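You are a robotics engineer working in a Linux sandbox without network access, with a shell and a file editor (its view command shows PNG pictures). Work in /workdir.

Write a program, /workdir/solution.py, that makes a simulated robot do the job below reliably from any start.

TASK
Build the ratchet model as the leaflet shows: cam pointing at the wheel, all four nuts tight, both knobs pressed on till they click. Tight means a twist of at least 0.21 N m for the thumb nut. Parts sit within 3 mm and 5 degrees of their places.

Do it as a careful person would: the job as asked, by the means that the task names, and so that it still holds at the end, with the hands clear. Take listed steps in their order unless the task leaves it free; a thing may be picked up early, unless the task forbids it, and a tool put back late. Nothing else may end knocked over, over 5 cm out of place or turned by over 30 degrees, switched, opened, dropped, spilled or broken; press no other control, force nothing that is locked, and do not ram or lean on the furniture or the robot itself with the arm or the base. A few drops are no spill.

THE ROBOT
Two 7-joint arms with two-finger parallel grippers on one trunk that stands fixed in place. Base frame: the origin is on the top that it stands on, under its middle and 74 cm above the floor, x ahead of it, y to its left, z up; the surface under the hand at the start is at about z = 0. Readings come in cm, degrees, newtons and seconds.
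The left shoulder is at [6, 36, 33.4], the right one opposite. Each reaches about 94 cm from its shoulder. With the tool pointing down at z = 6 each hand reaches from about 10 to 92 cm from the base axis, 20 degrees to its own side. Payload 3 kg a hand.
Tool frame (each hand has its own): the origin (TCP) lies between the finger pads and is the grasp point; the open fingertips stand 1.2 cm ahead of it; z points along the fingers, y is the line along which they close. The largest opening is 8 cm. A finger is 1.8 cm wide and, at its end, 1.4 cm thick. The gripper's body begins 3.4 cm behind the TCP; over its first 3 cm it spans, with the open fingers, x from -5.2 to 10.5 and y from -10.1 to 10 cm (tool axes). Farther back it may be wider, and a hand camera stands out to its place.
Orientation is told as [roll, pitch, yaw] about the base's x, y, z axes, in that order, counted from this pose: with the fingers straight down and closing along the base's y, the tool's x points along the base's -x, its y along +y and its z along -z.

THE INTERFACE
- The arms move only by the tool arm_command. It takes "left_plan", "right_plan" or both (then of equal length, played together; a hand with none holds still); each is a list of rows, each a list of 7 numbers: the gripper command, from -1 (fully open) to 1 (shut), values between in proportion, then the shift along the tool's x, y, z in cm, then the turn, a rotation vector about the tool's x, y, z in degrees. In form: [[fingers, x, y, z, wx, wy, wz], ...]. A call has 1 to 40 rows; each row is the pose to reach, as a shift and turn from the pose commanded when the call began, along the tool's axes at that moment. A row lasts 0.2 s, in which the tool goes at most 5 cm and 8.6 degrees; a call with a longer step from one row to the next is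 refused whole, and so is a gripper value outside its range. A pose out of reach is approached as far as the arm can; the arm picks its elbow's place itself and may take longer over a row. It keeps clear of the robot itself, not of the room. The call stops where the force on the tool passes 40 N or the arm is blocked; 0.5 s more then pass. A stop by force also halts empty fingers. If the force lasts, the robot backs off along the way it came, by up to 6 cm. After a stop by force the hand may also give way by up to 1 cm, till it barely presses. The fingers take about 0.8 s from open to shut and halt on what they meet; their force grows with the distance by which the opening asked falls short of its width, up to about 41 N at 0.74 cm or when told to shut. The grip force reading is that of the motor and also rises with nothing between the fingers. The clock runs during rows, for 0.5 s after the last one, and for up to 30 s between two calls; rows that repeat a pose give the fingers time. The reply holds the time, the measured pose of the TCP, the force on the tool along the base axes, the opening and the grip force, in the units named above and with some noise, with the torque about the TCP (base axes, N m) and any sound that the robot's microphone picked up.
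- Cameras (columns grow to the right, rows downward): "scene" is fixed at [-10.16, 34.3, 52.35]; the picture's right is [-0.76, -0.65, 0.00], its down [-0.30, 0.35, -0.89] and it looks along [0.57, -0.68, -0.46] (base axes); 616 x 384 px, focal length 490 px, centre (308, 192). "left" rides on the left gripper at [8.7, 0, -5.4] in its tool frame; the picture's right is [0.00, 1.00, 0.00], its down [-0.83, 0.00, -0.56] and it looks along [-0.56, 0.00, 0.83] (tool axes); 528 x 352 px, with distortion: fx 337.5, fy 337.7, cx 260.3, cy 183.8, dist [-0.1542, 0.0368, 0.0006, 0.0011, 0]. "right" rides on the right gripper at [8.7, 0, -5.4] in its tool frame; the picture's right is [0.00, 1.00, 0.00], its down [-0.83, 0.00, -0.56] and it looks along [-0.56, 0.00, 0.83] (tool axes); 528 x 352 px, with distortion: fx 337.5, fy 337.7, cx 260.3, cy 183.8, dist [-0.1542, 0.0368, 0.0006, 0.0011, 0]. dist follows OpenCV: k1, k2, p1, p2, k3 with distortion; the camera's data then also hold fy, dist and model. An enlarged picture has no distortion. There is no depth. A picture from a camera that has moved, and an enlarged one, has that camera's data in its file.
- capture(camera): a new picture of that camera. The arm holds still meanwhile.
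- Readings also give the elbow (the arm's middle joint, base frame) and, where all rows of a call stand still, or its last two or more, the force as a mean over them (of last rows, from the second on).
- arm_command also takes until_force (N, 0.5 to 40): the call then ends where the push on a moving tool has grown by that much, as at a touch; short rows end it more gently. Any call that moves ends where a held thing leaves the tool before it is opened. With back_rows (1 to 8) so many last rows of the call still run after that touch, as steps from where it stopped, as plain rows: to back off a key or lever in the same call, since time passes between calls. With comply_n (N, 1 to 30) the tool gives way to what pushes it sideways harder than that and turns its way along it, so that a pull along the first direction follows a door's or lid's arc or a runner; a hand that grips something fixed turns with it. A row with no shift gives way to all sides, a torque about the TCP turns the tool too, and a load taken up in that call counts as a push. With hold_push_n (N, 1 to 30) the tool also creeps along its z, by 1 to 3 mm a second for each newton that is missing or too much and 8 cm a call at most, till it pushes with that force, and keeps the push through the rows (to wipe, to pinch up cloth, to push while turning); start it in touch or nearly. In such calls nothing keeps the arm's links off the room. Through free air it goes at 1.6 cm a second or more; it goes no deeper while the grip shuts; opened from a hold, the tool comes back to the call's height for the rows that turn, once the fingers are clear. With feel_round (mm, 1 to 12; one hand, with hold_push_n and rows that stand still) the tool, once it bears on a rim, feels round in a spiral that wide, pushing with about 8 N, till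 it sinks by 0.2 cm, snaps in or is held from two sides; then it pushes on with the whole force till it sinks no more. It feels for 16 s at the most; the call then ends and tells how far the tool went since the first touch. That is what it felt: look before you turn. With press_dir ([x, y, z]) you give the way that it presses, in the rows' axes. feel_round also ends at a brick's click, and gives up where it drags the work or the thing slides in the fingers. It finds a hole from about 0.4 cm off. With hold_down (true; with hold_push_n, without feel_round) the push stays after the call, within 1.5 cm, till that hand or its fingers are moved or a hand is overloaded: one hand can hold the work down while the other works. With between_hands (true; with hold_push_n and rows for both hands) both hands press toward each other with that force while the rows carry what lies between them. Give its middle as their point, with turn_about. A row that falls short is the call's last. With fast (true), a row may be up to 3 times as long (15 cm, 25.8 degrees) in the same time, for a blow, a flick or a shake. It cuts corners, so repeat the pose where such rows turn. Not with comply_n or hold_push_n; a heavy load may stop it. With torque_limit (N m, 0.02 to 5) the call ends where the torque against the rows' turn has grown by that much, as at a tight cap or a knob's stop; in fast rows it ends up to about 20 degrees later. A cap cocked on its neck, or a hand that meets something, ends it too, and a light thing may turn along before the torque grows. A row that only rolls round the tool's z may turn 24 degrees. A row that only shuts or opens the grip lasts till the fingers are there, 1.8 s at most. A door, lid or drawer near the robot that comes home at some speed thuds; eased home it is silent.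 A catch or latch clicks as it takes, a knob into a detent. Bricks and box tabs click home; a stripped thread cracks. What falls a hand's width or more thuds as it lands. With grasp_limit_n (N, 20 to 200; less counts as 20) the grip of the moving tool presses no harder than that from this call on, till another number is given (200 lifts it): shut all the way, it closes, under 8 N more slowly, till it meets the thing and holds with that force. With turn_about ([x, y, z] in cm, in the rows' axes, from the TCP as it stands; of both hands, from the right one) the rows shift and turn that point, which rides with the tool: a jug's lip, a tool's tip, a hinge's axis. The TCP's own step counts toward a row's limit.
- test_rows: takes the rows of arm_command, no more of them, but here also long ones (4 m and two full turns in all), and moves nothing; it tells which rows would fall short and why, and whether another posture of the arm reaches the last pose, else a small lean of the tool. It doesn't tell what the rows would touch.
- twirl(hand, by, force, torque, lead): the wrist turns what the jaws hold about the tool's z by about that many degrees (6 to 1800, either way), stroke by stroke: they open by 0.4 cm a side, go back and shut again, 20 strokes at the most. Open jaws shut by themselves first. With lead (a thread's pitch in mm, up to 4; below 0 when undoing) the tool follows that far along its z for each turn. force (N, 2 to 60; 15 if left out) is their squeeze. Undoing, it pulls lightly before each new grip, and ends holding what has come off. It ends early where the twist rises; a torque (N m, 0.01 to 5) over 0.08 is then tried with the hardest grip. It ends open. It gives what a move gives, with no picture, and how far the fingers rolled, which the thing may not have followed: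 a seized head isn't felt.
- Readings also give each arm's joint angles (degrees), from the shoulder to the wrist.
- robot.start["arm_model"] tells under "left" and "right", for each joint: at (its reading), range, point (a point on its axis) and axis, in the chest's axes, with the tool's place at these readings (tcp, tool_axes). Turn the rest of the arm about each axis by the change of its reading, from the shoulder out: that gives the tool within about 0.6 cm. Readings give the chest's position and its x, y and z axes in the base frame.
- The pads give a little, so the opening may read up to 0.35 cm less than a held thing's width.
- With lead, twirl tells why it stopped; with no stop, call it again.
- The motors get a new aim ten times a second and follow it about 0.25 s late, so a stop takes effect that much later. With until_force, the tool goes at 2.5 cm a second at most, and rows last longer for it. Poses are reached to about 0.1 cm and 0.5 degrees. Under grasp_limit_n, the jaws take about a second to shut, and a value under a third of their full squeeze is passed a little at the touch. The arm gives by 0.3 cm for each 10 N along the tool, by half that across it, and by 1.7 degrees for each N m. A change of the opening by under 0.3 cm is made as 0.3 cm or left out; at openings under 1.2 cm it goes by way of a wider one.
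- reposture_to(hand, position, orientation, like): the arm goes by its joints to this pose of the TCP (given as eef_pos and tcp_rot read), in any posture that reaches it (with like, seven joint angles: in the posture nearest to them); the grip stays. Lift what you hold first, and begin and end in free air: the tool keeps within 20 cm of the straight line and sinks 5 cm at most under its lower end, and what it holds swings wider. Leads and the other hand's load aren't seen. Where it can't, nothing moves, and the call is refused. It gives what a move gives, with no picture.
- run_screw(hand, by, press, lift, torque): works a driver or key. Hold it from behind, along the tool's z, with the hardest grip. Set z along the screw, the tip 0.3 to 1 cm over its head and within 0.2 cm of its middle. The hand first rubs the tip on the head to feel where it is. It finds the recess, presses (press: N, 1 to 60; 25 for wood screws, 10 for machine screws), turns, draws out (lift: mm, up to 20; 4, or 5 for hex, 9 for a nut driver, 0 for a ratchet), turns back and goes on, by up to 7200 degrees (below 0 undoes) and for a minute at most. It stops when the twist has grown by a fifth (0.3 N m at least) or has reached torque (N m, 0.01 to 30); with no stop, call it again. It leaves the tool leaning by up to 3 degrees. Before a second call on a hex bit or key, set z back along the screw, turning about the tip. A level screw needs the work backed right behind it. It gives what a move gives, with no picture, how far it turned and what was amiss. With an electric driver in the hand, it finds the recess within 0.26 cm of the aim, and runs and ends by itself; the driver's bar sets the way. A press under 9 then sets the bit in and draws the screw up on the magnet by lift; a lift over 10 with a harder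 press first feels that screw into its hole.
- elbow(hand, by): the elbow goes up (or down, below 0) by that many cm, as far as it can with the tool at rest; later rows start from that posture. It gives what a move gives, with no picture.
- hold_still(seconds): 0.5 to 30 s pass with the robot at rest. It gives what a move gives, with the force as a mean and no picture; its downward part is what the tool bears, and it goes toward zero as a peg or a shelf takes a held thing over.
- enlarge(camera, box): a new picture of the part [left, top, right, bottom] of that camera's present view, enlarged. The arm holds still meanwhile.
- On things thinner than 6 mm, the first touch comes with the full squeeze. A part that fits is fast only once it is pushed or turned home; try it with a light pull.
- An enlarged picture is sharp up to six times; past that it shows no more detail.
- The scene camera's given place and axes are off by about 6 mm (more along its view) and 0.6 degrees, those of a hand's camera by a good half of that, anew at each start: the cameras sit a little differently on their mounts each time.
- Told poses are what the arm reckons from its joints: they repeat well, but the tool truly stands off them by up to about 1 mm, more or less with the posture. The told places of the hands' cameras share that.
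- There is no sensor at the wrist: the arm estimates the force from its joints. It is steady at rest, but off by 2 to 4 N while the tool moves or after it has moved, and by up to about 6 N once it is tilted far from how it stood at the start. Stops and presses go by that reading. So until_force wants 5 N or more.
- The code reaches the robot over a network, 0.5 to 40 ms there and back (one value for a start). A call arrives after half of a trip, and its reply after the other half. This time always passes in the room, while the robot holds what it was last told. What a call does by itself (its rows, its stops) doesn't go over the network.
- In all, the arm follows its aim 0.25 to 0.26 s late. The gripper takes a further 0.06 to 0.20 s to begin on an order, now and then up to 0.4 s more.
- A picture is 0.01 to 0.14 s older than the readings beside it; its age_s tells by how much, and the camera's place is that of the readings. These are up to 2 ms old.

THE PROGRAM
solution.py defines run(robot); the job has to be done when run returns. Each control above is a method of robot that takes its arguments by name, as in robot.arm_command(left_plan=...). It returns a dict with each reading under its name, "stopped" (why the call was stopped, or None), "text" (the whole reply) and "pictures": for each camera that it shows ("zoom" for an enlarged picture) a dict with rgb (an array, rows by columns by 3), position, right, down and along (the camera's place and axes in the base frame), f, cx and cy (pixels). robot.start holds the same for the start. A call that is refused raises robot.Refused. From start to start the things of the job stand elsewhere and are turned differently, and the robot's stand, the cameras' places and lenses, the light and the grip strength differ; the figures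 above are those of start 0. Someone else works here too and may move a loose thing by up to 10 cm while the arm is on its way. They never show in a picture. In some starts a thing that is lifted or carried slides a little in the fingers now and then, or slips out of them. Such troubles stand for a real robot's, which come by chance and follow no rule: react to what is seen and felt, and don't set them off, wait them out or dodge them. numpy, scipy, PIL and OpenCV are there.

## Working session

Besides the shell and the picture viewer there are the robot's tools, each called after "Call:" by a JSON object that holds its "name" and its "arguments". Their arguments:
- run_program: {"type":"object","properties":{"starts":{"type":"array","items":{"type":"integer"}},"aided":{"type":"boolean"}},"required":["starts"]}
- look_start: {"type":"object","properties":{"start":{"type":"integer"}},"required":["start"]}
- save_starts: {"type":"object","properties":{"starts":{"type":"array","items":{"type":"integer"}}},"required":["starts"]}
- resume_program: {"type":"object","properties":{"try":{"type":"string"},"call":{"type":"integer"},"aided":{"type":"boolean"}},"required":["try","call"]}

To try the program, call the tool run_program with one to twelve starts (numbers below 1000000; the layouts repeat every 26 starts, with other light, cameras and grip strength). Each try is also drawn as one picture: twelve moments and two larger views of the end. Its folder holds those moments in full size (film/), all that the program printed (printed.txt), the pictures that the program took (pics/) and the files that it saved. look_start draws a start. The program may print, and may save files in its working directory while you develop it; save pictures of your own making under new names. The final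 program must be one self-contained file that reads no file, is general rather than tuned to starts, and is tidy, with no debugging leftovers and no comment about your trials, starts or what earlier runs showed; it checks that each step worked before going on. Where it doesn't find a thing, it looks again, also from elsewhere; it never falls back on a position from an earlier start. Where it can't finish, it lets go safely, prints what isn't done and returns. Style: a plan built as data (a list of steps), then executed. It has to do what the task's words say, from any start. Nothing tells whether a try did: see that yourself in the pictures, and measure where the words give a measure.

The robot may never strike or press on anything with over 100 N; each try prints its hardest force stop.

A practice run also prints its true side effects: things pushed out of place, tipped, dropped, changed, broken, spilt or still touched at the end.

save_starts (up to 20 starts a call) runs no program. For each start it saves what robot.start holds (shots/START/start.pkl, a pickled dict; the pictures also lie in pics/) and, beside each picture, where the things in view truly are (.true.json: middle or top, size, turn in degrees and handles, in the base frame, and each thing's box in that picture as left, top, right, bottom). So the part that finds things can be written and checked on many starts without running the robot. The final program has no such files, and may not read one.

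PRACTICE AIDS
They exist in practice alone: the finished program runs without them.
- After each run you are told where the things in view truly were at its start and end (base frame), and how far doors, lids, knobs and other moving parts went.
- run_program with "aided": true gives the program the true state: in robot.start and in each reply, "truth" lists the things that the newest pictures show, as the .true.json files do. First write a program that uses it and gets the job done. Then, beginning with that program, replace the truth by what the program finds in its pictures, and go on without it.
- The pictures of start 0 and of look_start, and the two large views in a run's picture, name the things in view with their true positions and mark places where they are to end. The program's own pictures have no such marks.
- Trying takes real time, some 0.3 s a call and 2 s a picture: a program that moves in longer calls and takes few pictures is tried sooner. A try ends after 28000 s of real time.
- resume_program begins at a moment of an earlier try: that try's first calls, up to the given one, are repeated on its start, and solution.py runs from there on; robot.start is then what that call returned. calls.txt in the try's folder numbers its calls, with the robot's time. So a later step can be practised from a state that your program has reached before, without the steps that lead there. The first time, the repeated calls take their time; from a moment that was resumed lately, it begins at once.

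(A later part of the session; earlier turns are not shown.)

```bash
cd /workdir && cat src/3_room.py src/4_arm.py
```

```text
# ---------------------------------------------------------------- what the arms must keep clear of

CORNER, CELL, CELLS = np.array([-10.0, -100.0]), 0.25, (360, 600)    # the map of the table
TALLEST = 28.0      # nothing on the table is taken to be higher
WALL_GAP = 1.5      # from the table's edge to the wall
RAIL_HEIGHT, RAIL_DEPTH = 21.0, 1.2    # from about this height on, a rail may stand out from the wall


def balls_along(start, end, radius, count):
    return [(*point, radius) for point in np.linspace(start, end, count)]


MAST = np.array([(0, 0, 1.2, 5.2)] + [(x, y, 9.8, 1.3) for x in (6, 4, 2, 0, -3, -6) for y in (-1.6, 1.6)]
                + balls_along((-0.4, -0.3, 5), (-16, 0, 79), 3.3, 26))


def cell_of(points):
    return (np.asarray(points)[..., :2] - CORNER) / CELL


def at_cells(grid, points):
    cells = np.clip(np.rint(cell_of(points)).astype(int), 0, np.array(CELLS) - 1)
    return grid[cells[..., 0], cells[..., 1]]


def grown(grid, by):
    size = 2 * int(round(by / CELL)) + 1
    return cv2.dilate(grid, cv2.getStructuringElement(cv2.MORPH_ELLIPSE, (size, size)))


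def fill(image, pixels, value):
    """Paint the convex hull of some pixels."""
    return cv2.fillConvexPoly(image, cv2.convexHull(np.int32(np.clip(pixels, -9999, 9999) * 16)), value, shift=4)


def outline_mask(thing, prism):
    """The cells of the map over which one prism of a thing stands, and the height of its top."""
    corners = carry(thing.frame, prism.corners())
    return fill(np.zeros(CELLS, np.uint8), cell_of(corners)[:, ::-1], 1), corners[:, 2].max()


class Room:
    """Walls, the fixed things on the table and the parts, as far as they have been seen."""

    def __init__(self):
        self.walls = []    # the table's edges along them: (unit normal towards the robot, offset)
        self.fixtures = np.full(CELLS, TALLEST, np.float32)
        self.things = []
        self.random = np.random.default_rng(0)
        self.update()

    def heights(self, without=()):
        grid = self.fixtures.copy()
        for thing in self.things:
            for prism in thing.kind.prisms if thing not in without else ():
                if prism.high > prism.low:
                    mask, top = outline_mask(thing, prism)
                    grid = np.maximum(grid, mask * np.float32(top))
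        return grid

    def update(self, without=()):
        """Work out, in cubes of 1 cm, how far every point is from what stands on the table."""
        coarse = grown(self.heights(without), 0.5)[::4, ::4]
        self.distances = ndimage.distance_transform_edt(np.arange(45) > coarse[..., None] + 0.4)

    def to_table(self, points):
        index = np.concatenate([points[..., :2] - CORNER, points[..., 2:]], -1)
        inside = ndimage.map_coordinates(self.distances, np.moveaxis(index, -1, 0), order=1, mode="nearest")
        return inside + np.maximum(points[..., 2] - 44, 0) + np.minimum(points[..., 2], 0)

    def to_walls(self, points):
        edges = np.min([points[..., :2] @ normal - offset for normal, offset in self.walls], axis=0)
        return edges + WALL_GAP - RAIL_DEPTH * (points[..., 2] > RAIL_HEIGHT)


# ---------------------------------------------------------------- the arms

SHOULDERS = {"right": (6, -36), "left": (6, 36)}
LINKS = [(0, 33.3, 0), (0, 0, -90), (0, 31.6, 90), (8.25, 0, 90), (-8.25, 38.4, -90), (0, 0, 90), (8.8, 0, 90)]
JOINT_LOW = np.array([-164.0, -99.0, -164.0, -174.0, -164.0, 1.0, -164.0])
JOINT_HIGH = np.array([164.0, 99.0, 164.0, -6.0, 164.0, 206.0, 164.0])
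JOINT_WEIGHT = np.array([1.0, 1.0, 0.8, 0.8, 0.5, 0.5, 0.25])
HAND = 8
LINK_BALLS = {    # balls that cover each link, in its own frame
    0: [(0, 0, 3, 7.5), (-7, 3, 3, 7.5), (-7, -3, 3, 7.5), (0, 0, 10, 6.2), (-6, 0, 8, 7)],
    1: balls_along((0, 0, -17), (0, -3, -6), 6.0, 3),
    2: balls_along((0, 0, -7), (0, 0, 7), 6.2, 3) + balls_along((0, -7, 4), (0, -19, 0), 6.0, 3),
    3: balls_along((0, 0, -10), (4, 3, -4), 5.8, 3),
    4: balls_along((0, 0, -6.5), (0, 0, 6.5), 5.9, 3) + balls_along((-4, 4, 3), (-8.25, 10, 0), 5.8, 2),
    5: balls_along((0, 0, -24), (0, 3, -19), 5.8, 2) + balls_along((0, 7, -15), (0, 9, -5), 3.6, 4)
    + balls_along((0, 8, 0), (0, 0, 0), 5.2, 3),
    6: balls_along((8.8, 3.5, 0), (8.8, -1, 0), 5.0, 2),
    7: [(0, 0, 7, 4.7), (4.5, 4.5, 8.3, 3)],
    HAND: balls_along((0, -7.5, -6.6), (0, 7.5, -6.6), 3.5, 6) + balls_along((0, -4.8, -0.5), (0, 4.8, -0.5), 1.8, 3)
    + [(8.7, 0, -6.2, 2.5), (5, 0, -8.5, 2), (-3.8, 0, -6.4, 2.2)]}
GUARD_BALLS = {    # the robot refuses a posture in which those of the wrist and hand meet those of the shoulder
    0: balls_along((0.6, 0.6, 6.3), (0.5, 0.6, 12.4), 8.5, 4),
    1: balls_along((0.7, -1.7, -21.1), (-1.6, -2.4, -5.9), 6.0, 5),
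    2: balls_along((-0.6, -8.8, -10.8), (-0.1, -8.7, 10.4), 10.3, 5) + balls_along((0.6, -6.5, 2.3), (0.2, -18.8, -0.7), 6.0, 4),
    5: balls_along((-0.5, 8, 0.6), (2.3, 0, -0.6), 6.3, 3) + [(0, 8.3, -6, 3.0)],
    6: balls_along((5.9, 6.3, 0), (10.4, 1, 0), 1.6, 3) + balls_along((0, 0, 1), (7.5, 0, 0.4), 3.9, 3),
    7: balls_along((0, 0, 7), (8, 3.5, 2.6), 0.6, 3),
    HAND: balls_along((0.2, -7.9, -5.3), (0.2, 7.9, -5.3), 3.7, 7) + balls_along((0.2, -7.4, -8.3), (0.2, 7.4, -8.3), 4.2, 6)
    + [(8.1, 0, -7.1, 3.9), (7.9, 0, -8, 3.9), (-3.3, 0.7, -5.3, 3.3), (-3, 0.6, -6.4, 3.3)]
    + balls_along((0, 0.5, 0.2), (0, 1.4, -2.5), 2.8, 3) + balls_along((0, -0.5, 0.2), (0, -1.4, -2.5), 2.8, 3)}
(BALL_LINK, BALLS), (GUARD_LINK, GUARDS) = (
    (np.repeat(list(table), list(map(len, table.values()))), np.vstack(list(table.values())))
    for table in (LINK_BALLS, GUARD_BALLS))
OPEN = 8.0
FINGERTIP = 1.2
TRAVEL_GAP = 2.5


def link_step(index, angle):
    offset, rise, twist = LINKS[index]
    ca, sa = round(np.cos(np.radians(twist))), round(np.sin(np.radians(twist)))
    c, s = np.cos(np.radians(angle)), np.sin(np.radians(angle))
    step = np.zeros(np.shape(angle) + (4, 4))
    step[..., 0, 0], step[..., 0, 1], step[..., 0, 3], step[..., 3, 3] = c, -s, offset, 1
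    step[..., 1, 0], step[..., 1, 1], step[..., 1, 2], step[..., 1, 3] = s * ca, c * ca, -sa, -sa * rise
    step[..., 2, 0], step[..., 2, 1], step[..., 2, 2], step[..., 2, 3] = s * sa, c * sa, ca, ca * rise
    return step


def guards_at(opening):
    """The guard's balls, with those of the fingers set to an opening."""
    guards = GUARDS.copy()
    guards[-6:, 1] += np.sign(guards[-6:, 1]) * opening / 2
    return guards


def hand_prisms(opening):
    """The fingers, the gripper's body and what is mounted on it, in the tool frame."""
    fingers = [brick(0.9, thick / 2, low, high, y=side * (opening + thick) / 2) for side in (1, -1)
               for thick, low, high in ((1.5, -0.6, FINGERTIP), (2.1, -2.0, -0.6), (2.7, -3.4, -2.0))]
    return fingers + [brick(2.2, 10.2, -10, -3.4), brick(1.3, 1.6, -8.1, -4.7, x=-3.9),
                      brick(1.8, 1.8, -8.0, -4.6, x=8.7)]


def lowest_of_hand(tool):
    return carry(tool, np.vstack([prism.corners() for prism in hand_prisms(OPEN)]))[..., 2].min(-1)


@cache
def hand_points(opening):
    """Points all over the faces of the hand that look towards the work."""
    points = []
    for prism in hand_prisms(opening):
        xs, ys = (np.linspace(a, b, int((b - a) / 0.55) + 2) for a, b in zip(prism.outline[2], prism.outline[0]))
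        points += itertools.product(xs, ys, [prism.high])
        points += itertools.product(xs[[0, -1]], ys[::2], [prism.low, (prism.low + prism.high) / 2])
    return np.array(points)


class Chain:
    """The kinematics of one arm.  Joint angles are counted as the links' table counts them."""

    def __init__(self, side):
        right = side == "right"
        self.signs = np.array([1, 1, 1, -1, 1, -1, 1] if right else [-1, 1, -1, -1, -1, -1, -1], float)
        self.zeros = np.array([0, 0, 0, 0, 0, 180, 45 if right else -45], float)
        self.foot = pose((*SHOULDERS[side], 0.1))
        self.flange = upright(0, 0, 20.7, 135 if right else -135)

    def frames(self, joints):
        frames = [np.broadcast_to(self.foot, joints.shape[:-1] + (4, 4))]
        for index in range(7):
            frames.append(frames[-1] @ link_step(index, joints[..., index]))
        return np.stack(frames + [frames[-1] @ self.flange], -3)

    def tool(self, joints):
        return self.frames(joints)[..., HAND, :, :]

    def balls(self, joints, links=BALL_LINK, balls=BALLS):
        frames = np.take(self.frames(joints), links, -3)
        return (frames[..., :3, :3] @ balls[:, :3, None])[..., 0] + frames[..., :3, 3]

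    def guard_gap(self, joints, opening):
        """How far each posture is from one that the robot refuses because the arm would meet its own shoulder."""
        centres, outer = self.balls(joints, GUARD_LINK, guards_at(opening)), GUARD_LINK > 2
        return ball_gaps(centres[..., outer, :], GUARDS[outer, 3], centres[..., ~outer, :], GUARDS[~outer, 3])

    def postures(self, tool):
        """All postures that reach a pose, sampled along the last joint."""
        q7 = np.arange(-162, 163, 3.0)
        wrist = inverse(self.foot) @ tool @ inverse(self.flange) @ inverse(link_step(6, q7))
        sx, sy, sz = (inverse(wrist) @ [0, 0, LINKS[0][1], 1])[:, :3].T
        jog, upper, fore = LINKS[3][0], LINKS[2][1], LINKS[4][1]
        a, b = np.hypot(jog, upper), np.hypot(jog, fore)
        with np.errstate(invalid="ignore"):
            q4 = (np.arccos((a * a + b * b - sx * sx - sy * sy - sz * sz) / (2 * a * b))
                  - np.pi - np.arctan(jog / upper) - np.arctan(jog / fore))
            across = jog - jog * np.cos(q4) - upper * np.sin(q4)
            spread = np.arccos((jog * np.sin(q4) - upper * np.cos(q4) - fore) / np.hypot(sx, sy))
        found = []
        for bend, flip in itertools.product((1, -1), repeat=2):
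            q6 = np.arctan2(sx, sy) + bend * spread
            q5 = np.arctan2(sz / across, (np.cos(q6) * sx - np.sin(q6) * sy) / across)
            middle = np.degrees([q4, q5, q6])
            middle[2] = (middle[2] + 70) % 360 - 70
            forearm = link_step(3, middle[0]) @ link_step(4, middle[1]) @ link_step(5, middle[2])
            axes = flip * wrist[:, :3, :3] @ forearm[:, :3, :3].transpose(0, 2, 1)
            shoulder = np.degrees([np.arctan2(axes[:, 1, 2], axes[:, 0, 2]),
                                   flip * np.arccos(np.clip(flip * axes[:, 2, 2], -1, 1)),
                                   np.arctan2(axes[:, 2, 1], -axes[:, 2, 0])])
            found.append(np.vstack([shoulder, middle, q7]).T)
        found = np.vstack(found)
        return found[joint_margin(found) >= 0]

    def follow(self, joints, shift):
        """From each of some postures: those on the way when the tool is shifted straight, and whether it gets there."""
        start, count, path = self.tool(joints), int(length(shift).max()) + 1, [joints]
        for share in np.minimum(np.arange(1, count + 2) / count, 1):
            frames = self.frames(path[-1])
            now, axes = frames[:, HAND], frames[:, 1:HAND, :3, 2]
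            rates = np.concatenate([np.cross(axes, now[:, None, :3, 3] - frames[:, 1:HAND, :3, 3]), axes], -1)
            twist = Rotation.from_matrix(start[:, :3, :3] @ np.swapaxes(now[:, :3, :3], 1, 2)).as_rotvec()
            error = np.c_[start[:, :3, 3] + share * np.asarray(shift) - now[:, :3, 3], twist]
            change = rates @ np.linalg.solve(np.swapaxes(rates, 1, 2) @ rates + 1e-6 * np.eye(6), error[..., None])
            path.append(path[-1] + np.degrees(change[..., 0]))
        path = np.array(path)
        steps = np.abs(np.diff(path, axis=0)).max(-1)
        return path, (steps.max(0) < 8) & (steps[-1] < 1) & (joint_margin(path).min(0) > 1.5)


def joint_margin(joints):
    return np.minimum(joints - JOINT_LOW, JOINT_HIGH - joints).min(-1)


def ball_gaps(centres, radii, others, other_radii):
    """The least gap between two sets of balls, for each posture."""
    squares = ((centres ** 2).sum(-1)[..., None] + (others ** 2).sum(-1)[..., None, :]
               - 2 * centres @ np.swapaxes(others, -1, -2))
    return (np.sqrt(np.maximum(squares, 0)) - radii[:, None] - other_radii).min((-1, -2), initial=99)


class Arm:
    """One arm: where it stands, where it may go, and its moves."""

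    def __init__(self, robot, side, room):
        self.robot, self.side, self.room, self.chain = robot, side, room, Chain(side)
        self.rest = np.array([0, -45, 0, -95, 0, 60, 45.0] if side == "right" else [75, -25, 0, -110, 0, 85, 0.0])
        self.other = None
        self.load, self.grip = None, None    # the thing in the fingers and its pose in the tool frame
        self.fingers = -1.0
        self.failed = []    # tool poses at which something went wrong
        self.read(robot.start)

    def read(self, reply):
        def reading(name):
            return np.array(reply[f"{self.side}_{name}"], float)
        self.tool = pose(reading("eef_pos"), turn("xyz", reading("tcp_rot")) @ FINGERS_DOWN)
        self.joints = reading("joint angles") * self.chain.signs + self.chain.zeros
        self.width, self.force, self.twist = float(reading("grip_width")), reading("ft_force"), reading("torque")[2]
        if self.load:
            self.load.frame = self.tool @ self.grip
        return reply

    def gap(self, joints, working=False, other=None, laden=True):
        """The least room round the arm in each posture.  At work, the hand may come near the table."""
        if not joints.size:
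            return np.zeros(0)
        links, balls = BALL_LINK, BALLS
        if self.load and laden and not working:
            extra = np.array([(*carry(self.grip, (*xy, prism.low + 0.5)), 1.0) for prism in self.load.kind.prisms
                              for xy in prism.outline[::len(prism.outline) // 4]])
            links, balls = np.r_[links, [HAND] * len(extra)], np.vstack([balls, extra])
        centres, radii = self.chain.balls(joints, links, balls), balls[:, 3]
        height_on_link = np.where(links == 2, -balls[:, 1], 0)
        moving = (links > 2) | (height_on_link > 10)
        exposed = moving & ((links < HAND) | (not working))
        other = self.other.joints if other is None else other
        guards, outer = self.chain.balls(joints, GUARD_LINK, GUARDS), GUARD_LINK > 2
        other_balls, other_guards = self.other.chain.balls(other), self.other.chain.balls(other, GUARD_LINK, GUARDS)

        def between(these, those):
            return ball_gaps(centres[..., these, :], radii[these], centres[..., those, :], radii[those])
        return np.min([
            (self.room.to_table(centres[..., exposed, :]) - radii[exposed]).min(-1),
            (self.room.to_walls(centres[..., exposed, :]) - radii[exposed]).min(-1),
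            ball_gaps(centres[..., exposed, :], radii[exposed], MAST[:, :3], MAST[:, 3]),
            ball_gaps(centres[..., moving, :], radii[moving], other_balls, BALLS[:, 3]) - (1.0 if working else 4.6),
            ball_gaps(guards[..., outer, :], GUARDS[outer, 3], other_guards, GUARDS[:, 3]) - 0.5,
            self.chain.guard_gap(joints, 3.0 if working else OPEN),
            between(links == HAND, links < 3) + 1.5,
            between(links == HAND, (links > 2) & (links < 6)) + 1.5], axis=0)

    def awkwardness(self, joints, gaps):
        """Low for postures that are plain, roomy, away from the joints' ends and near the present one."""
        return (0.05 * np.abs(joints - self.joints) @ JOINT_WEIGHT + 0.1 * np.abs(joints[..., 2])
                + 0.05 * np.abs(joints[..., 4]) + 2 * np.maximum(10 - joint_margin(joints), 0)
                + np.maximum(joints[..., 3] + 45, 0) + 8 * np.maximum(4 - gaps, 0))

    def roomy(self, joints):
        """Which of some postures leave room to work."""
        fits = self.chain.guard_gap(joints, 3.0) > 0.3
        fits[fits] = self.gap(joints[fits], working=True, other=self.other.rest) > 0.3
        return fits

    def rises(self, joints, lift):
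        """From each of some postures at work: the posture after a lift into free air, and how awkward that is (inf: no way)."""
        lift = np.broadcast_to(lift, (len(joints), 3))
        path, possible = self.chain.follow(joints, lift)
        hovers, costs = path[-1], np.full(len(joints), np.inf)
        possible[possible] = self.gap(hovers[possible], other=self.other.rest, laden=False) > 0.3
        if possible.any():
            gaps = self.gap(np.vstack([path[:-2:2], path[-1:]])[:, possible], working=True, other=self.other.rest).min(0)
            swing = np.abs(hovers - joints).max(1) / length(lift)
            costs[possible] = np.where(gaps > 0.25, self.awkwardness(joints[possible], gaps) + swing[possible], np.inf)
        return hovers, costs

    def route(self, goal, room=TRAVEL_GAP):
        """A free path of straight legs in joint space: direct, or by two trees grown towards each other."""
        ends = np.array([self.joints, goal])
        end_gaps = self.gap(ends) - 0.3

        def span(a, b):
            return length((a - b) * JOINT_WEIGHT)

        def free(a, b):
            steps = np.linspace(a, b, int(span(a, b) / 2) + 2)
            needed = np.minimum(room, (end_gaps + 0.05 * span(steps[:, None], ends)).min(1))
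            return (self.gap(steps) >= needed).all()

        def sprouts(root):
            """The first paths of a tree: those on which the tool is drawn straight out of a corner."""
            yield [root]
            shifts = np.array(list(itertools.product((-16, 0, 16), (-8, 0, 8), (1, 12))))
            for steps in self.chain.follow(np.tile(root, (len(shifts), 1)), shifts)[0][4::4].swapaxes(0, 1):
                path = [root]
                for step in steps:
                    if joint_margin(step) < 2 or not free(path[-1], step):
                        break
                    path = path + [step]
                    yield path

        if free(*ends):
            return [goal]
        trees = [list(sprouts(end)) for end in ends]    # each tree is the list of its paths from the root
        for attempt in range(600):
            tree, other = trees[attempt % 2], trees[1 - attempt % 2]
            share = self.room.random.random()
            aim = share * ends[0] + (1 - share) * ends[1] + self.room.random.normal(0, 20 + attempt / 5, 7)
            aim = np.clip(aim, JOINT_LOW + 5, JOINT_HIGH - 5)
            near = min(tree, key=lambda path: span(path[-1], aim))
            aim = near[-1] + (aim - near[-1]) * min(1, self.room.random.uniform(10, 60) / span(aim, near[-1]))
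            if not free(near[-1], aim):
                continue
            tree.append(near + [aim])
            facing = min(other, key=lambda path: span(path[-1], aim))
            if free(aim, facing[-1]):
                path = (tree[-1] + facing[::-1])[::-1 if attempt % 2 else 1]
                legs = [0]
                while legs[-1] < len(path) - 1:
                    legs.append(next((k for k in range(len(path) - 1, legs[-1] + 1, -1)
                                      if free(path[legs[-1]], path[k])), legs[-1] + 1))
                return [path[k] for k in legs[1:]]
        if room > 1:
            return self.route(goal, room * 0.55)
        raise Refusal("no free path")

    def swing(self, start, end):
        """Follow a leg, in pieces that the arm accepts and on which the tool stays near a straight line."""
        tools = self.chain.tool(np.linspace(start, end, 9))
        places = tools[:, :3, 3]
        if (length(places - np.linspace(places[0], places[-1], 9)).max() < 12
                and places[:, 2].min() > places[[0, -1], 2].min() - 3):
            angles = Rotation.from_matrix(tools[-1, :3, :3] @ FINGERS_DOWN).as_euler("xyz", degrees=True)
            try:
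                reply = self.call("reposture_to", hand=self.side, position=places[-1].tolist(), orientation=angles.tolist(),
                                  like=((end - self.chain.zeros) * self.chain.signs).tolist())
            except Refusal:
                if np.abs(end - start).max() < 10:
                    raise
            else:
                if reply["stopped"]:
                    raise Trouble(f"the {self.side} arm was stopped on its way")
                return
        self.swing(start, (start + end) / 2)
        self.swing((start + end) / 2, end)

    def travel(self, goal, tolerance=1):
        """Go through free air to a posture."""
        if np.abs(goal - self.joints).max() > tolerance:
            for start, end in itertools.pairwise([self.joints] + self.route(goal)):
                self.swing(start, end)

    def go(self, tools):
        """Go through free air to whichever of some tool poses suits the arm best."""
        joints = np.vstack([self.chain.postures(tool) for tool in tools])
        gaps = self.gap(joints)
        joints, gaps = joints[gaps > TRAVEL_GAP], gaps[gaps > TRAVEL_GAP]
        trouble = Trouble("out of reach")
        for best in np.argsort(self.awkwardness(joints, gaps))[:60:20]:
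            try:
                self.travel(joints[best])
                return self.settle()
            except Trouble as refusal:
                trouble = refusal
        raise trouble

    def call(self, control, **arguments):
        try:
            reply = self.other.read(self.read(getattr(self.robot, control)(**arguments)))
        except self.robot.Refused as refusal:
            raise Refusal(f"{control} was refused: {refusal}") from refusal
        if self.load and (self.width < 0.3 or "left the tool" in reply["text"]):
            thing, self.load = self.load, None
            raise Slipped(thing)
        return reply

    def play(self, steps, **guards):
        """Send rows of shifts and turns in the tool's axes, with the fingers as they are."""
        reply = self.call("arm_command", **{f"{self.side}_plan": [[self.fingers, *map(float, step)] for step in steps]}, **guards)
        if "out of reach" in reply["text"]:
            raise Refusal(f"the {self.side} hand fell short")
        return reply

    def move(self, goal, step=2.5, **guards):
        """Take the tool straight to a pose, at so many cm a row."""
        way = unscrew(inverse(self.tool) @ goal)
        count = int(np.clip(max(length(way[:3]) / step, length(way[3:]) / 7) + 1, 1, 39))
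        return self.play([way * min(row / count, 1) for row in range(1, count + 2)], **guards)

    def shift(self, by, **options):
        return self.move(pose(by) @ self.tool, **options)

    def roll(self, degrees, advance=0.0, **guards):
        """Turn the tool about its own axis, and shift it along that axis."""
        count = int(abs(degrees) / 23) + 1
        return self.play(np.linspace(0, (0, 0, advance, 0, 0, degrees), count + 1)[1:], **guards)

    def spin(self, degrees):
        """Turn the last joint alone."""
        joints = self.joints + np.eye(7)[6] * degrees
        self.swing(self.joints, joints)

    def set_fingers(self, opening):
        self.fingers = float(1 - 2 * np.clip(opening / OPEN, 0, 1))
        return self.play(np.zeros((2, 6)))

    def settle(self):
        return self.call("hold_still", seconds=0.5)
```

```bash
cd /workdir && ls; ls dev; cat dev/build.py; cat src/1_basics.py src/2_parts.py
```

```text
dev
pics
runs
shots
solution.py
src
start0
v
_a.py
build.py
cal007.npy
ck.py
diag.py
drops.py
e1.py
ed.py
fit0.py
guard.py
guard2.py
guard3.py
guard4.py
guard5.py
guard6.py
guardD.pkl
guardx.npy
haul.py
hunt.py
kin.py
lg.py
lib.py
lo.py
lv.py
maps.py
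mont.py
near.py
near2.py
near3.py
off.py
old_job.py
orc.py
probe_lib.py
ref.py
sh.py
shape.py
study.py
t.py
t2.py
t3.py
t_cal.py
t_fk.py
t_kin.py
tail_a.py
tail_d.py
tail_log.py
tail_p.py
tail_q.py
tail_r.py
tail_survey.py
terms.py
why.py
import sys,glob
# usage: build.py [extra tail file]; without: the final program
src=''.join(open(f).read() for f in sorted(glob.glob('/workdir/src/[0-9]*.py')))
open('/workdir/dev/lib.py','w').write(src+'DEBUG=None\n')
for t in sys.argv[1:]: src+='\n\n'+open(t).read()
open('/workdir/solution.py','w').write(src)
"""Build the ratchet model as its leaflet shows.

The hand cameras survey the table and measure every part against its drawing; the arms move on paths
checked against what was seen.  The job itself is the list PLAN near the end of the file.
Lengths are in cm, angles in degrees, forces in N; a pose is a 4 x 4 matrix in the base frame.
"""
import itertools
from contextlib import suppress
from dataclasses import dataclass
from functools import cache, cached_property

import cv2
import numpy as np
from scipy import ndimage
from scipy.spatial.transform import Rotation


class Trouble(Exception):
    """Something did not go as planned; the step may be tried again."""


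class Refusal(Trouble):
    """The arm cannot make a move."""


class Astray(Trouble):
    """A thing is not where it was thought to be."""

    def __init__(self, thing, words="is not where it was"):
        super().__init__(f"the {thing.kind.name} {words}")
        self.thing = thing


class Slipped(Astray):
    def __init__(self, thing):
        super().__init__(thing, "slipped out of the fingers")


# ---------------------------------------------------------------- poses

def pose(place=(0, 0, 0), axes=np.eye(3)):
    """A pose, or a stack of them, from places and axes."""
    result = np.zeros(np.broadcast_shapes(np.shape(place)[:-1], np.shape(axes)[:-2]) + (4, 4))
    result[..., :3, :3], result[..., :3, 3], result[..., 3, 3] = axes, place, 1
    return result


def turn(axis, degrees):
    return Rotation.from_euler(axis, degrees, degrees=True).as_matrix()


def upright(x, y, z=0.0, yaw=0.0):
    return pose((x, y, z), turn("z", yaw))


def screw(vector):
    """The pose made of a shift and a rotation vector."""
    return pose(vector[:3], Rotation.from_rotvec(vector[3:], degrees=True).as_matrix())


def unscrew(frame):
    return np.r_[frame[:3, 3], Rotation.from_matrix(frame[:3, :3]).as_rotvec(degrees=True)]


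def raised(frame, height):
    return pose((0, 0, height)) @ frame


def carry(frame, points):
    """Points given in a frame, or in each of a stack of frames, as seen from outside."""
    return np.asarray(points) @ np.swapaxes(frame[..., :3, :3], -1, -2) + (frame[:3, 3] if frame.ndim == 2 else frame[:, None, :3, 3])


def yaw_of(frame):
    return np.degrees(np.arctan2(frame[1, 0], frame[0, 0]))


def levelled(frame):
    return upright(*frame[:3, 3], yaw_of(frame))


def tilt_of(frame):
    return np.degrees(np.arccos(np.clip(frame[..., 2, 2], -1, 1)))


def wrapped(degrees):
    return (degrees + 180) % 360 - 180


def length(vectors):
    return np.linalg.norm(vectors, axis=-1)


def apart(a, b):
    """How far two poses lie from each other on the table."""
    return length(a[:2, 3] - b[:2, 3])


inverse = np.linalg.inv
FINGERS_DOWN = np.diag([-1.0, 1.0, -1.0])


# ---------------------------------------------------------------- the drawings of the parts

@dataclass(frozen=True, eq=False)
class Prism:
    """An upright convex prism.  With low == high it is a flat figure, such as the rim of a bore."""
    outline: np.ndarray
    low: float
    high: float
    radius: float = 0.0    # of a cylinder
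    chamfer: float = 0.0   # round a cylinder's top
    shade: tuple = (0, 0, 0)    # how its red, green and blue differ from what is round it, if that is known
    drawn: bool = True     # whether its edges are looked for in pictures
    own: bool = True       # whether it has the part's own colour
    clear: bool = False

    def corners(self, levels=None):
        return np.array([(*xy, z) for z in levels or (self.low, self.high) for xy in self.outline])

    @cached_property
    def faces(self):
        """The outward normals of the faces and their distances from the origin."""
        sides = np.roll(self.outline, -1, axis=0) - self.outline
        normals = np.c_[sides[:, 1], -sides[:, 0], 0 * sides[:, 0]] / length(sides)[:, None]
        limits = (normals[:, :2] * self.outline).sum(1)
        return np.vstack([normals, (0, 0, 1), (0, 0, -1)]), np.r_[limits, self.high, -self.low]


def disc(radius, low, high, x=0.0, y=0.0, **looks):
    angles = np.linspace(0, 2 * np.pi, 20, endpoint=False)
    return Prism(np.c_[x + radius * np.cos(angles), y + radius * np.sin(angles)], low, high, radius, **looks)


def brick(half_x, half_y, low, high, x=0.0, y=0.0, **looks):
    return Prism(np.array([(1, 1), (-1, 1), (-1, -1), (1, -1)]) * (half_x, half_y) + (x, y), low, high, **looks)


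def plate(corners, low, high, **looks):
    return Prism(cv2.convexHull(np.float32(corners))[:, 0].astype(float), low, high, **looks)


DARKER, YELLOWER, GOLDEN = (-0.58, -0.58, -0.58), (0, 2.2, -2.0), (1.2, 0.6, -1.8)


def bore(radius, height, x=0.0, y=0.0):
    return disc(radius, height, height, x, y, shade=DARKER, own=False)


@dataclass(frozen=True, eq=False)
class Kind:
    """A kind of part, drawn upright with the origin under its main axis."""
    name: str
    colour: str
    prisms: tuple
    width: float = 0.0      # between the fingers
    tips: float = 0.0       # height of the fingertips over the part's underside
    closing: tuple = ()     # yaws of the tool over the part, best first; none for a round part
    count: int = 1
    spine: tuple = (0,)     # places along its x axis at which it can be pinched
    level: float = 0.0      # height at which the part shows best from above
    sign: tuple = ()        # a colour and the points that have it: tells the part from itself turned round
    falls: tuple = ()       # its sides that may be up after a fall
    reversible: bool = False    # whether it is the same upside down

    @cached_property
    def height(self):
        return max(prism.high for prism in self.prisms)

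    @cached_property
    def middle(self):
        corners = np.vstack([prism.outline for prism in self.prisms if prism.own])
        return np.r_[(corners.min(0) + corners.max(0)) / 2, self.level]

    @cached_property
    def reach(self):
        """How far from its axis it has its own colour."""
        return max(length(prism.outline).max() for prism in self.prisms if prism.own)

    @cached_property
    def extent(self):
        return max(length(prism.outline).max() for prism in self.prisms)

    @cached_property
    def corners(self):
        return np.vstack([prism.corners() for prism in self.prisms])

    @cached_property
    def centre(self):
        return np.r_[self.middle[:2], self.height / 2]

    @cached_property
    def rests(self):
        """The ways in which it can lie, upright first, each as a pose with its centre at the origin."""
        angles = [(np.degrees(np.arctan2(np.hypot(x, y), z)), np.degrees(np.arctan2(y, x))) for x, y, z in ((0, 0, 1), *self.falls)]
        return [pose(axes=turn("y", -tilt) @ turn("z", -yaw)) @ pose(-self.centre) for tilt, yaw in angles]


FACE = 1.6
SIDE, UNDERSIDE = (1, 0, 0), (0, 0, -1)
MAIN_POST, CAM_PIN = (-3.8, 0.0), (3.0, 0.0)
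PAWL_PINS = [(4.8, 3.0), (4.8, -3.0)]
BLOCK_PINS = [(x, y) for y in (5.2, -5.2) for x in (1.0, 2.6)]
STUDS = [(9.0, 6.0), (9.0, -6.0), (-9.0, -6.0), (-9.0, 6.0)]


def pawl(name, colour, side):
    lever = [(-0.6, 0.8), (-0.6, -0.8), (-5.0, 0.57), (-5.0, -0.57), (-5.38, 0.15 * side)]
    return Kind(name, colour, (disc(0.98, 0, 2.18), plate(lever, 0, 2.18), bore(0.44, 2.13), bore(0.44, 0)),
                width=2.0, tips=0.7, closing=(0, 180), level=1.2, spine=(0, -2.2, -4.2),
                falls=((0.08, 1, 0), (0.08, -1, 0), UNDERSIDE))


def post(radius, height, place):
    return disc(radius, FACE, FACE + height, *place, drawn=False, own=False)


BASE = Kind("base", "cream", (
    brick(10.5, 7.5, 0, FACE, drawn=False, own=False), brick(10.1, 7.1, FACE, FACE, shade=YELLOWER),
    post(0.6, 2.8, MAIN_POST), post(0.4, 1.5, CAM_PIN), *(post(0.4, 1.9, pin) for pin in PAWL_PINS),
    *(post(0.3, 1.5, pin) for pin in BLOCK_PINS), *(post(0.4, 5.7, stud) for stud in STUDS)),
    closing=(0,), level=FACE, sign=("green", [(x, y, FACE) for x in np.arange(6.2, 9.6, 0.1) for y in (2.7, 3, 3.3)]))
BUSH = Kind("bush", "bronze", (disc(1.3, 0.05, 0.95), bore(0.63, 0.88), bore(0.63, 0)),
            width=2.6, tips=0.2, level=0.7, falls=(SIDE,), reversible=True)
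WHEEL = Kind("wheel", "steel", (
    disc(4.08, 0, 1.2), disc(1.3, 1.2, 2.5), disc(0.8, 2.5, 5.0, chamfer=0.15), disc(3.47, 1.2, 1.2, own=False)),
    width=1.6, tips=3.0, level=1.2)
GREEN_PAWL, RED_PAWL = pawl("green pawl", "green", 1), pawl("red pawl", "red", -1)
CAM = Kind("cam", "yellow", (
    disc(1.29, 0, 2.14), plate([(-0.4, 1.24), (-0.4, -1.24), (-2.33, 0.27), (-2.33, -0.27)], 0, 2.14),
    disc(0.6, 2.14, 5.78, chamfer=0.14, own=False), bore(0.44, 0)),
    width=1.2, tips=3.2, closing=tuple(range(0, 360, 15)), level=1.2, falls=((0.45, 0.89, 0), (0.45, -0.89, 0)))
BLOCK = Kind("spring block", "black", (
    brick(1.48, 0.68, 0, 2.18), brick(0.45, 0.38, 0.65, 1.55, y=-1.07, drawn=False, own=False),
    *(bore(0.37, z, x) for x in (0.8, -0.8) for z in (0, 2.18))), width=3.0, tips=1.45, closing=(90, 270), count=2, level=1.2,
    spine=(0, 1, -1), sign=("bronze", [(x, y, 1.5) for x in (-0.2, 0, 0.2) for y in (-1.25, -1.35)]),
    falls=(SIDE, (0, 1, 0), (0, -1, 0)), reversible=True)
SPACER = Kind("spacer", "steel", (disc(0.88, 0, 3.76, chamfer=0.02), bore(0.44, 3.69), bore(0.44, 0)),
              width=1.8, tips=2.0, count=4, level=3.8, falls=(SIDE,), reversible=True)
COVER = Kind("cover", "purple", (
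    brick(10.3, 7.3, 0, 0.3, drawn=False, own=False, clear=True), brick(0.5, 2.5, 0.3, 2.3),
    *(disc(radius, 0.3, 0.3, *place, own=False) for radius, place in
      [(1.06, MAIN_POST), (0.86, CAM_PIN)] + [(0.62, stud) for stud in STUDS])),
    width=1.0, tips=0.7, closing=(90, 270), level=1.3)
NUT = Kind("thumb nut", "bronze", (disc(1.39, 0.54, 1.46), disc(0.8, 0, 0.54), bore(0.44, 1.45), bore(0.44, 0)),
           width=2.8, tips=0.35, count=4, level=1.0, falls=(SIDE, UNDERSIDE))
YELLOW_KNOB = Kind("yellow knob", "yellow", (disc(1.29, 0, 2.16, chamfer=0.1, shade=GOLDEN), bore(0.63, 0)),
                   width=2.6, tips=0.6, level=1.1, falls=(SIDE, UNDERSIDE))
PURPLE_KNOB = Kind("purple knob", "purple", (disc(1.96, 0, 3.16, chamfer=0.06), bore(0.83, 0)),
                   width=4.0, tips=1.2, level=1.6, falls=(SIDE, UNDERSIDE))
KINDS = (BASE, GREEN_PAWL, RED_PAWL, CAM, YELLOW_KNOB, PURPLE_KNOB, COVER, BUSH, NUT, WHEEL, BLOCK, SPACER)


@dataclass(eq=False)
class Thing:
    kind: Kind
    frame: np.ndarray
    support: float = 0.0       # how well it matched when it was found
    seat: np.ndarray = None    # once built in: its pose on the base

    @property
    def centre(self):
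        return carry(self.frame, self.kind.centre)

    @property
    def toppled(self):
        return tilt_of(self.frame) > 6

    def clearance(self, points):
        """How far each of some points is from it, counted up to 1 cm."""
        local = carry(inverse(self.frame), points)
        near = (length(local[..., :2]) < self.kind.extent + 1) & (np.abs(local[..., 2] - self.kind.height / 2) < self.kind.height / 2 + 1)
        gaps = np.ones(near.shape)
        for normals, limits in (prism.faces for prism in self.kind.prisms if prism.high > prism.low and near.any()):
            gaps[near] = np.minimum(gaps[near], (local[near] @ normals.T - limits).max(1))
        return gaps
```

```bash
cd /workdir && cat src/8_planner.py
```

```text
# ---------------------------------------------------------------- ways to take a thing and to put it down

CARRY_HEIGHT = 10.5    # of a part's underside above the table: clear of the studs and shafts
# ways out from a grasp, as (across the closing line, up); the later ones serve where there is no room for the first
LIFTS = ((0, CARRY_HEIGHT), (6, CARRY_HEIGHT), (-6, CARRY_HEIGHT), (0, 5), (8, 7), (-8, 7))
LEANS = (0, 12, -12, 24, -22, 36, -30, 45, 52, 58)


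@dataclass
class Approach:
    """A pose at which the hand works, and the posture in free air from which the arm goes straight to it."""
    tool: np.ndarray
    joints: np.ndarray
    hover: np.ndarray
    lift: np.ndarray
    opening: float
    cost: float


@dataclass
class Way:
    """One hold that serves both to take a thing and to put it down.  A rough one turns the thing as it shuts."""
    arm: Arm
    thing: Thing
    take: Approach
    put: Approach
    rough: bool = False


def finger_depth(lean):
    """How far below the TCP the fingers reach when the tool leans about the closing line."""
    return FINGERTIP * np.cos(np.radians(lean)) + 0.9 * np.abs(np.sin(np.radians(lean)))


def grip_for(kind, yaw, lean):
    """The tool's pose in a part's frame, with the fingertips at their height."""
    return upright(0, 0, kind.tips + finger_depth(lean), yaw) @ pose(axes=turn("y", lean) @ FINGERS_DOWN)


def turned_round(kind, frame):
    """The poses that are as good as this one for a part of this kind."""
    return [frame] if kind.closing else [frame @ upright(0, 0, 0, yaw) for yaw in range(0, 360, 15)]


def stances(arms, leans):
    """Pairs of an arm and a lean: upright before leaning, the first arm before the second."""
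    return sorted(itertools.product(arms, leans), key=lambda pair: abs(pair[1]) + 20 * arms.index(pair[0]))


def release_opening(kind):
    return kind.width + 0.45


class Planner:
    """Finds ways for a hand to come down on one thing and on the place where it is to go."""

    def __init__(self, room, thing):
        room.update([thing])
        self.room, self.thing, self.kind = room, thing, thing.kind
        self.others = [other for other in room.things if other is not thing]
        self.feet = np.vstack([GUARDS[GUARD_LINK == 0] + (x, y, 0.1, 0) for x, y in SHOULDERS.values()])
        self.near, self.wide = grown(room.fixtures, 0.25), grown(room.fixtures, 1)

    def hand_costs(self, tools, opening, also=()):
        """For each tool pose: 0 where the hand has room, more where it is cramped, inf where it does not fit."""
        tools, hand = np.reshape(tools, (-1, 4, 4)), guards_at(opening)[GUARD_LINK == HAND]
        shoulder = ball_gaps(carry(tools, hand[:, :3]), hand[:, 3], self.feet[:, :3], self.feet[:, 3]) - 0.1
        costs, free = np.full(len(tools), np.inf), np.flatnonzero(shoulder > 0.15)
        for some in (free[start:start + 300] for start in range(0, len(free), 300)):
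            points = carry(tools[some], hand_points(opening))
            walls = self.room.to_walls(points).min(1)
            if length(tools[some, :2, 3]).min() < 25:
                walls = np.minimum(walls, 0.5 + ball_gaps(points, np.zeros(points.shape[1]), MAST[:22, :3], MAST[:22, 3]))
            near, wide = ((points[..., 2] - at_cells(heights, points)).min(1) for heights in (self.near, self.wide))
            gaps = np.where((walls < 0.6) | (near < 0.15), 0, shoulder[some].clip(None, 1))
            for thing in (*self.others, *also):
                close = (gaps > 0.15) & (length(tools[some, :2, 3] - thing.frame[:2, 3]) < thing.kind.extent + 16)
                gaps[close] = np.minimum(gaps[close], thing.clearance(points[close]).min(1))
            costs[some] = np.where(gaps > 0.15, 10.0 * (walls < 1.6) + 10.0 * (wide < 0.15) + 20 * (1 - gaps), np.inf)
        return costs

    def approaches(self, arm, tools, openings, lifts, also=(), extra_costs=0):
        """Ways to reach any of some tool poses from above, the cheap ones first."""
        tools = np.array(tools)
        fits = np.array([self.hand_costs(tools, opening, also) + 4 * rank for rank, opening in enumerate(openings)]) + extra_costs
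        for failed in arm.failed:
            unlike = np.abs((tools - failed) * (2, 2, 2, 0.3)).max((1, 2))
            fits += np.where(unlike > 0.2, 20 * (1 - unlike).clip(0), np.inf)
        order = np.argsort(fits.min(0))[:np.isfinite(fits.min(0)).sum()]
        for batch in (order[start:start + 24] for start in range(0, min(len(order), 720), 24)):
            postures = [arm.chain.postures(tool) for tool in tools[batch]]
            joints, which = np.vstack(postures), np.repeat(batch, list(map(len, postures)))
            roomy = arm.roomy(joints)
            joints, which = joints[roomy], which[roomy]
            for rank, (across, up) in enumerate(lifts if roomy.any() else ()):
                shifts = across * np.cross(tools[which, :3, 1], (0, 0, 1)) + (0, 0, up)
                hovers, costs = arm.rises(joints, shifts)
                costs = costs + fits.min(0)[which] + 8 * rank
                bests = (np.where(which == index, costs, np.inf).argmin() for index in set(which[costs < np.inf]))
                for k in sorted(bests, key=lambda k: costs[k]):
                    tool, opening = tools[which[k]], openings[fits[:, which[k]].argmin()]
                    steps = np.outer((0.12, 0.25, 0.45, 0.7, 1), shifts[k])
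                    if self.hand_costs(pose(steps) @ tool, opening, also).max() < np.inf and (not across or self.clears(steps)):
                        yield Approach(tool, joints[k], hovers[k], shifts[k], opening, costs[k])

    def clears(self, shifts):
        """Whether the thing, so shifted, stays clear of the others."""
        points = carry(self.thing.frame, self.kind.corners) + shifts[:, None]
        return all(thing.clearance(points).min() > 0.4 for thing in self.others)

    def puts(self, arm, grip, goals, facing=None):
        """Ways to bring the thing to any of some goals; with the camera towards a point, if one is given."""
        tools = np.array([frame @ grip for goal in goals for frame in turned_round(self.kind, goal)])
        costs = 0 if facing is None else (tools[:, :2, 0] * (facing - tools[:, :2, 3])).sum(1)
        return self.approaches(arm, tools, [release_opening(self.kind)], [(0, CARRY_HEIGHT - goals[0][2, 3])], (), costs)

    def ways(self, arms, start, goals, leans=LEANS):
        """Proper holds that take the thing from a pose to any of some goals, best first."""
        kind = self.kind
        for arm, lean in stances(arms, leans):
            found = []
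            for grip in (grip_for(kind, yaw, lean) for yaw in kind.closing or (0,)):
                tools, openings = [frame @ grip for frame in turned_round(kind, start)], (kind.width + 1.6, kind.width + 0.8)
                takes = list(itertools.islice(self.approaches(arm, tools, openings, LIFTS, [Thing(kind, start)]), 3))
                put = next(self.puts(arm, grip, goals), None) if takes else None
                found += [Way(arm, self.thing, take, put) for take in takes if put]
            yield from sorted(found, key=lambda way: way.take.cost + way.put.cost)

    def sweep(self, arm):
        """An upright hold on a round thing from which the hand can turn far, and how far it can."""
        grip, opening, angles = grip_for(self.kind, 0, 0), self.kind.width + 0.8, np.arange(-155.0, 156, 5)
        tools, options = [frame @ grip for frame in turned_round(self.kind, self.thing.frame)], []
        for approach in self.approaches(arm, tools, [opening], [(0, CARRY_HEIGHT - self.thing.frame[2, 3])]):
            turns = angles[angles >= approach.joints[6]] - approach.joints[6]
            joints = approach.joints + turns[:, None] * np.eye(7)[6]
            free = arm.gap(joints, working=True, other=arm.other.rest) > 0.7
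            free &= self.hand_costs(arm.chain.tool(joints), opening) < np.inf
            stroke = turns[np.logical_and.accumulate(free)].max(initial=0)
            options += [(approach.cost + 6000 / stroke, approach, stroke)] if stroke > 60 else []
        return min(options, key=lambda option: option[0], default=None)

    def pinches(self, headings, count=30000):
        """Holds picked at random on the thing as it lies: the tool poses, the points pinched, and how poor each hold is."""
        kind, frame, random = self.kind, self.thing.frame, self.room.random
        leans, heights = random.uniform(-42, 62, count), random.uniform(0.4, kind.height - 0.35, count)
        axes = turn("yz", np.c_[leans, random.choice(headings, count)]) @ FINGERS_DOWN
        anchors = carry(frame, np.c_[random.choice(kind.spine, count), np.zeros(count), heights])
        offsets = random.uniform((-0.7, -3, -0.3), (0.7, 3, 0.9), (count, 3))
        offsets[::2, 1] = 0
        places = anchors - (axes @ offsets[..., None])[..., 0]
        places[:, 2] = np.maximum(places[:, 2], carry(frame, kind.corners)[:, 2].min().clip(0) + 0.22 + finger_depth(leans))
        across, aside, ahead = ((anchors - places)[:, None] @ axes)[:, 0].T
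        inside = np.minimum(0.9 - np.abs(across), FINGERTIP - ahead)    # how far within the pads the point lies
        widths = np.ptp(axes[:, :, 1] @ frame[:3, :3] @ kind.corners.T, axis=1)
        costs = (30 * (0.8 - inside).clip(0) + (2 + 2 * anchors[:, 2]) * np.abs(aside) + 0.1 * np.abs(leans)
                 + 2 * length(anchors - self.thing.centre) + 2 * (widths - widths.min()))
        return pose(places, axes)[inside > 0.25], anchors[inside > 0.25], costs[inside > 0.25]

    def rough_ways(self, arms, spots, headings=range(360), swing=0):
        """Holds at any turn and off the middle: the shutting fingers pull the thing in.

        On the way to one of the spots it may be swung about the closing line, towards upright."""
        (tools, anchors, costs), random = self.pinches(headings), self.room.random
        swings = random.choice((1, -1), len(tools)) * swing * random.uniform(0.85, 1, len(tools))
        swung = pose(axes=Rotation.from_rotvec(tools[:, :3, 1] * swings[:, None], degrees=True).as_matrix()) @ pose(-anchors)
        ends, frames = swung @ tools, swung @ self.thing.frame
        ends[:, :3, 3] -= ends[:, :3, 1] * (ends[:, :3, 1] * ends[:, :3, 3]).sum(1)[:, None]
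        ends[:, 2, 3] -= carry(frames, self.kind.corners)[..., 2].min(1)
        drops = (0.2 - lowest_of_hand(ends)).clip(0)
        ends[:, 2, 3] += drops
        askew = np.abs(tilt_of(frames) - (tilt_of(self.thing.frame) - swing))
        costs = costs + 20 * drops + askew
        good = np.flatnonzero((drops < 0.7) & (askew < 15) & (lowest_of_hand(tools) > 0.15) & ((costs < 42) | (not swing)))
        good = good[self.hand_costs(tools[good], 2.0) < np.inf]
        tools, ends, costs = tools[good], ends[good], costs[good]
        for arm in arms if len(good) else ():
            for take in itertools.islice(self.approaches(arm, tools, (3.2, 4.5, 6.2, OPEN), LIFTS, [self.thing], costs), 8):
                end = ends[np.abs(tools - take.tool).sum((1, 2)).argmin()]
                puts = (put for spot in spots for put in self.approaches(
                    arm, [upright(*spot, yaw) @ end for yaw in range(0, 360, 15)], [max(take.opening, 4.5)], LIFTS[:1]))
                yield from (Way(arm, self.thing, take, put, rough=True) for put in itertools.islice(puts, 1))

    def rightings(self, arms):
        """Holds that take a toppled thing to a free spot and turn it towards upright, or at least get it into the open."""
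        frame, spots = self.thing.frame, list(self.free_spots(arms))
        tilt = tilt_of(frame)
        if tilt < 35:
            yield from self.ways(arms, frame, [upright(*spot, yaw) for spot in spots[:3] for yaw in range(0, 360, 60)])
        if tilt < 150:
            heading = np.degrees(np.arctan2(frame[1, 2], frame[0, 2]))
            yield from self.rough_ways(arms, spots, (heading, heading + 180), min(tilt, 90))
        else:
            yield from self.rough_ways(arms, spots, yaw_of(frame) + np.arange(90, 450, 180 if self.kind.closing else 5), 90)
        yield from self.rough_ways(arms, spots)

    def free_spots(self, arms, reserved=False):
        """Places on the table with room for the thing and for a hand, the most open one first."""
        heights = np.maximum(self.room.heights([self.thing]), reserved * np.float32(BASE.height))
        clear, open_above = (ndimage.distance_transform_edt(heights <= limit) * CELL for limit in (0, 4.5))
        clear = clear - max(self.kind.extent, self.kind.height * self.thing.toppled)
        robot = np.min([length(MAP[..., :2] - foot) for foot in [(0, 0)] + [arm.chain.foot[:2, 3] for arm in arms]], 0)
        scores = np.minimum.reduce([4 * clear, open_above, self.room.to_walls(MAP), robot - 11]).clip(None, 12)
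        scores -= 0.05 * length(MAP[..., :2] - (34, -25)) + 99 * ((clear < 1) | (scores < 3) | (MAP[..., 0] < 14))
        for _ in range(6):
            spot = MAP[np.unravel_index(scores.argmax(), CELLS)]
            if scores.max() > -50:
                yield spot
            scores[length(MAP - spot) < 8] = -99

    def stops(self, arms, goal, leans, reserved=False):
        """For some free spots: the poses on each from which a hold takes the thing to its goal, if it has one."""
        for spot in self.free_spots(arms, reserved):
            frames = [upright(*spot, yaw) for yaw in range(0, 360, 30 if self.kind.closing else 360)]
            if frames := [frame for frame in frames if goal is None or any(self.ways(arms, frame, [goal], leans))]:
                yield frames

    def relays(self, arms, goal, leans, reserved=False):
        """Holds that take the thing to a stop on the way to its goal."""
        spots = []
        for frames in itertools.islice(self.stops(arms, goal, leans, reserved), 3):
            spots.append(frames[0][:3, 3])
            yield from self.ways(arms, self.thing.frame, frames)
        yield from self.rough_ways(arms, spots) if spots else ()


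# ---------------------------------------------------------------- drawing the base out to where the hands can work on it

GRIP_ON_POSTS = [(*MAIN_POST, FACE + 1.6)] + [(*stud, FACE + 5.8) for stud in STUDS]
# places on the base, and how far from a shoulder they must be for the work on them
ROOM_FOR_WORKS, ROOM_FOR_SPACERS, ROOM_FOR_NUTS = (PAWL_PINS + BLOCK_PINS + [MAIN_POST], 21.0), (STUDS, 17.5), (STUDS, 22.5)
POST_OPENING = 3.0
GYRATION = 66.0    # cm squared: how the base's friction is spread, and so how readily it turns when it is drawn


@dataclass
class Haul:
    """A straight pull on one of the base's posts."""
    arm: Arm
    post: np.ndarray
    take: Approach
    shift: np.ndarray
    swept: np.ndarray     # the cells of the map that it needs free
    blockers: list


def crowding(room, arms, frames, need, spare=0.0):
    """For each pose of the base: by how many cm some places on it are too near the robot's body or the fixed things."""
    places, radius = need
    places = np.array([carry(frame, [(*place, 0) for place in places]) for frame in frames])
    shoulders = np.min([length(places[..., :2] - arm.chain.foot[:2, 3]) for arm in arms], 0)
    tall = np.minimum(at_cells(ndimage.distance_transform_edt(room.fixtures < 9) * CELL, places), room.to_walls(places) - 6)
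    room_left = np.min([shoulders - radius, length(places) - min(radius - 4, 15.5), tall - 7], 0)
    return (spare - room_left).clip(0).sum(1)


def drawn_along(frame, post, way, distance):
    """The poses that the base takes, cm by cm, when one of its posts is drawn along a direction."""
    frames = [frame]
    for _ in range(distance):
        place = carry(frames[-1], post) * (1, 1, 0)
        lever = place[:2] - frames[-1][:2, 3]
        spin = np.degrees((lever[0] * way[1] - lever[1] * way[0]) / (GYRATION + lever @ lever))
        frames.append(upright(*place + way, spin) @ pose(-place) @ frames[-1])
    return frames


def hauls(room, arms, base, need):
    """Pulls that bring the base nearer to meeting a need for room, best first."""
    planner, slab, options = Planner(room, base), BASE.prisms[0], []
    rim = np.vstack([np.linspace(a, b, 8) for a, b in zip(slab.corners([0]), np.roll(slab.corners([0]), 1, 0))])
    outlines = [np.vstack([carry(thing.frame, prism.corners([0])) for prism in thing.kind.prisms]) for thing in planner.others]
    points, firsts = np.vstack(outlines), np.cumsum([0] + list(map(len, outlines)))[:-1]
    for post, heading in itertools.product(np.array(GRIP_ON_POSTS), range(0, 360, 15)):
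        way = turn("z", heading)[:, 0]
        frames = drawn_along(base.frame, post, way, 14)
        gaps = np.array([length((np.abs(carry(inverse(frame), points)[:, :2]) - slab.outline[0]).clip(0)) for frame in frames])
        gaps = np.minimum.reduceat(gaps, firsts, axis=1)
        blocking = np.logical_or.accumulate(gaps < np.minimum(gaps[0] - 0.3, 2.5 + 0.1 * np.arange(15)[:, None]))
        stuck = np.logical_or.accumulate([at_cells(planner.wide, carry(frame, rim)).any() for frame in frames])
        pushed = max(0, (base.frame[:3, :3] @ post) @ -way)
        options += [(blocking[n] @ [2.5 + 0.6 * thing.kind.extent for thing in planner.others] + (0.3 + 0.05 * pushed) * n, post, heading, frames[:n + 1], blocking[n])
                    for n in range(2, 15) if not stuck[n]]
    ends = [option[3][-1] for option in options] + [base.frame]
    now, later = (crowding(room, arms, ends, need, spare=1.2) for need in (need, ROOM_FOR_NUTS))
    costs = 8 * now[:-1] + 0.6 * later[:-1].clip(None, 20) + 3 * (later[:-1] > 1) + [option[0] for option in options]
    for index in (index for index in np.argsort(costs)[:200] if now[index] < 0.7 * now[-1]):
        _, post, heading, frames, blocking = options[index]
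        shift, blockers = (len(frames) - 1) * turn("z", heading)[:, 0], list(itertools.compress(planner.others, blocking))
        planner.others = [thing for thing in room.things if thing is not base and thing not in blockers]
        tools = [upright(*carry(base.frame, post), heading + side) @ pose(axes=FINGERS_DOWN) for side in (90, 270)]
        tools = [tool for tool in tools if all(
            planner.hand_costs(pose(share * shift) @ tool, POST_OPENING, [Thing(BASE, frame)]) < np.inf
            for share, frame in zip(np.linspace(0, 1, len(frames)), frames))]
        for arm in arms if tools else ():
            for take in planner.approaches(arm, tools, [POST_OPENING], [(0, CARRY_HEIGHT + 1 - post[2])], [base]):
                path, possible = arm.chain.follow(take.joints[None], shift)
                if (possible and arm.gap(path, working=True, other=arm.other.rest).min() > 0.5
                        and arm.rises(path[-1], take.lift)[1] < np.inf):
                    swept = np.max([outline_mask(Thing(BASE, frame), slab)[0] for frame in frames], 0)
                    yield Haul(arm, post, take, shift, grown(swept, 4), blockers)
        planner.others = [thing for thing in room.things if thing is not base]
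```

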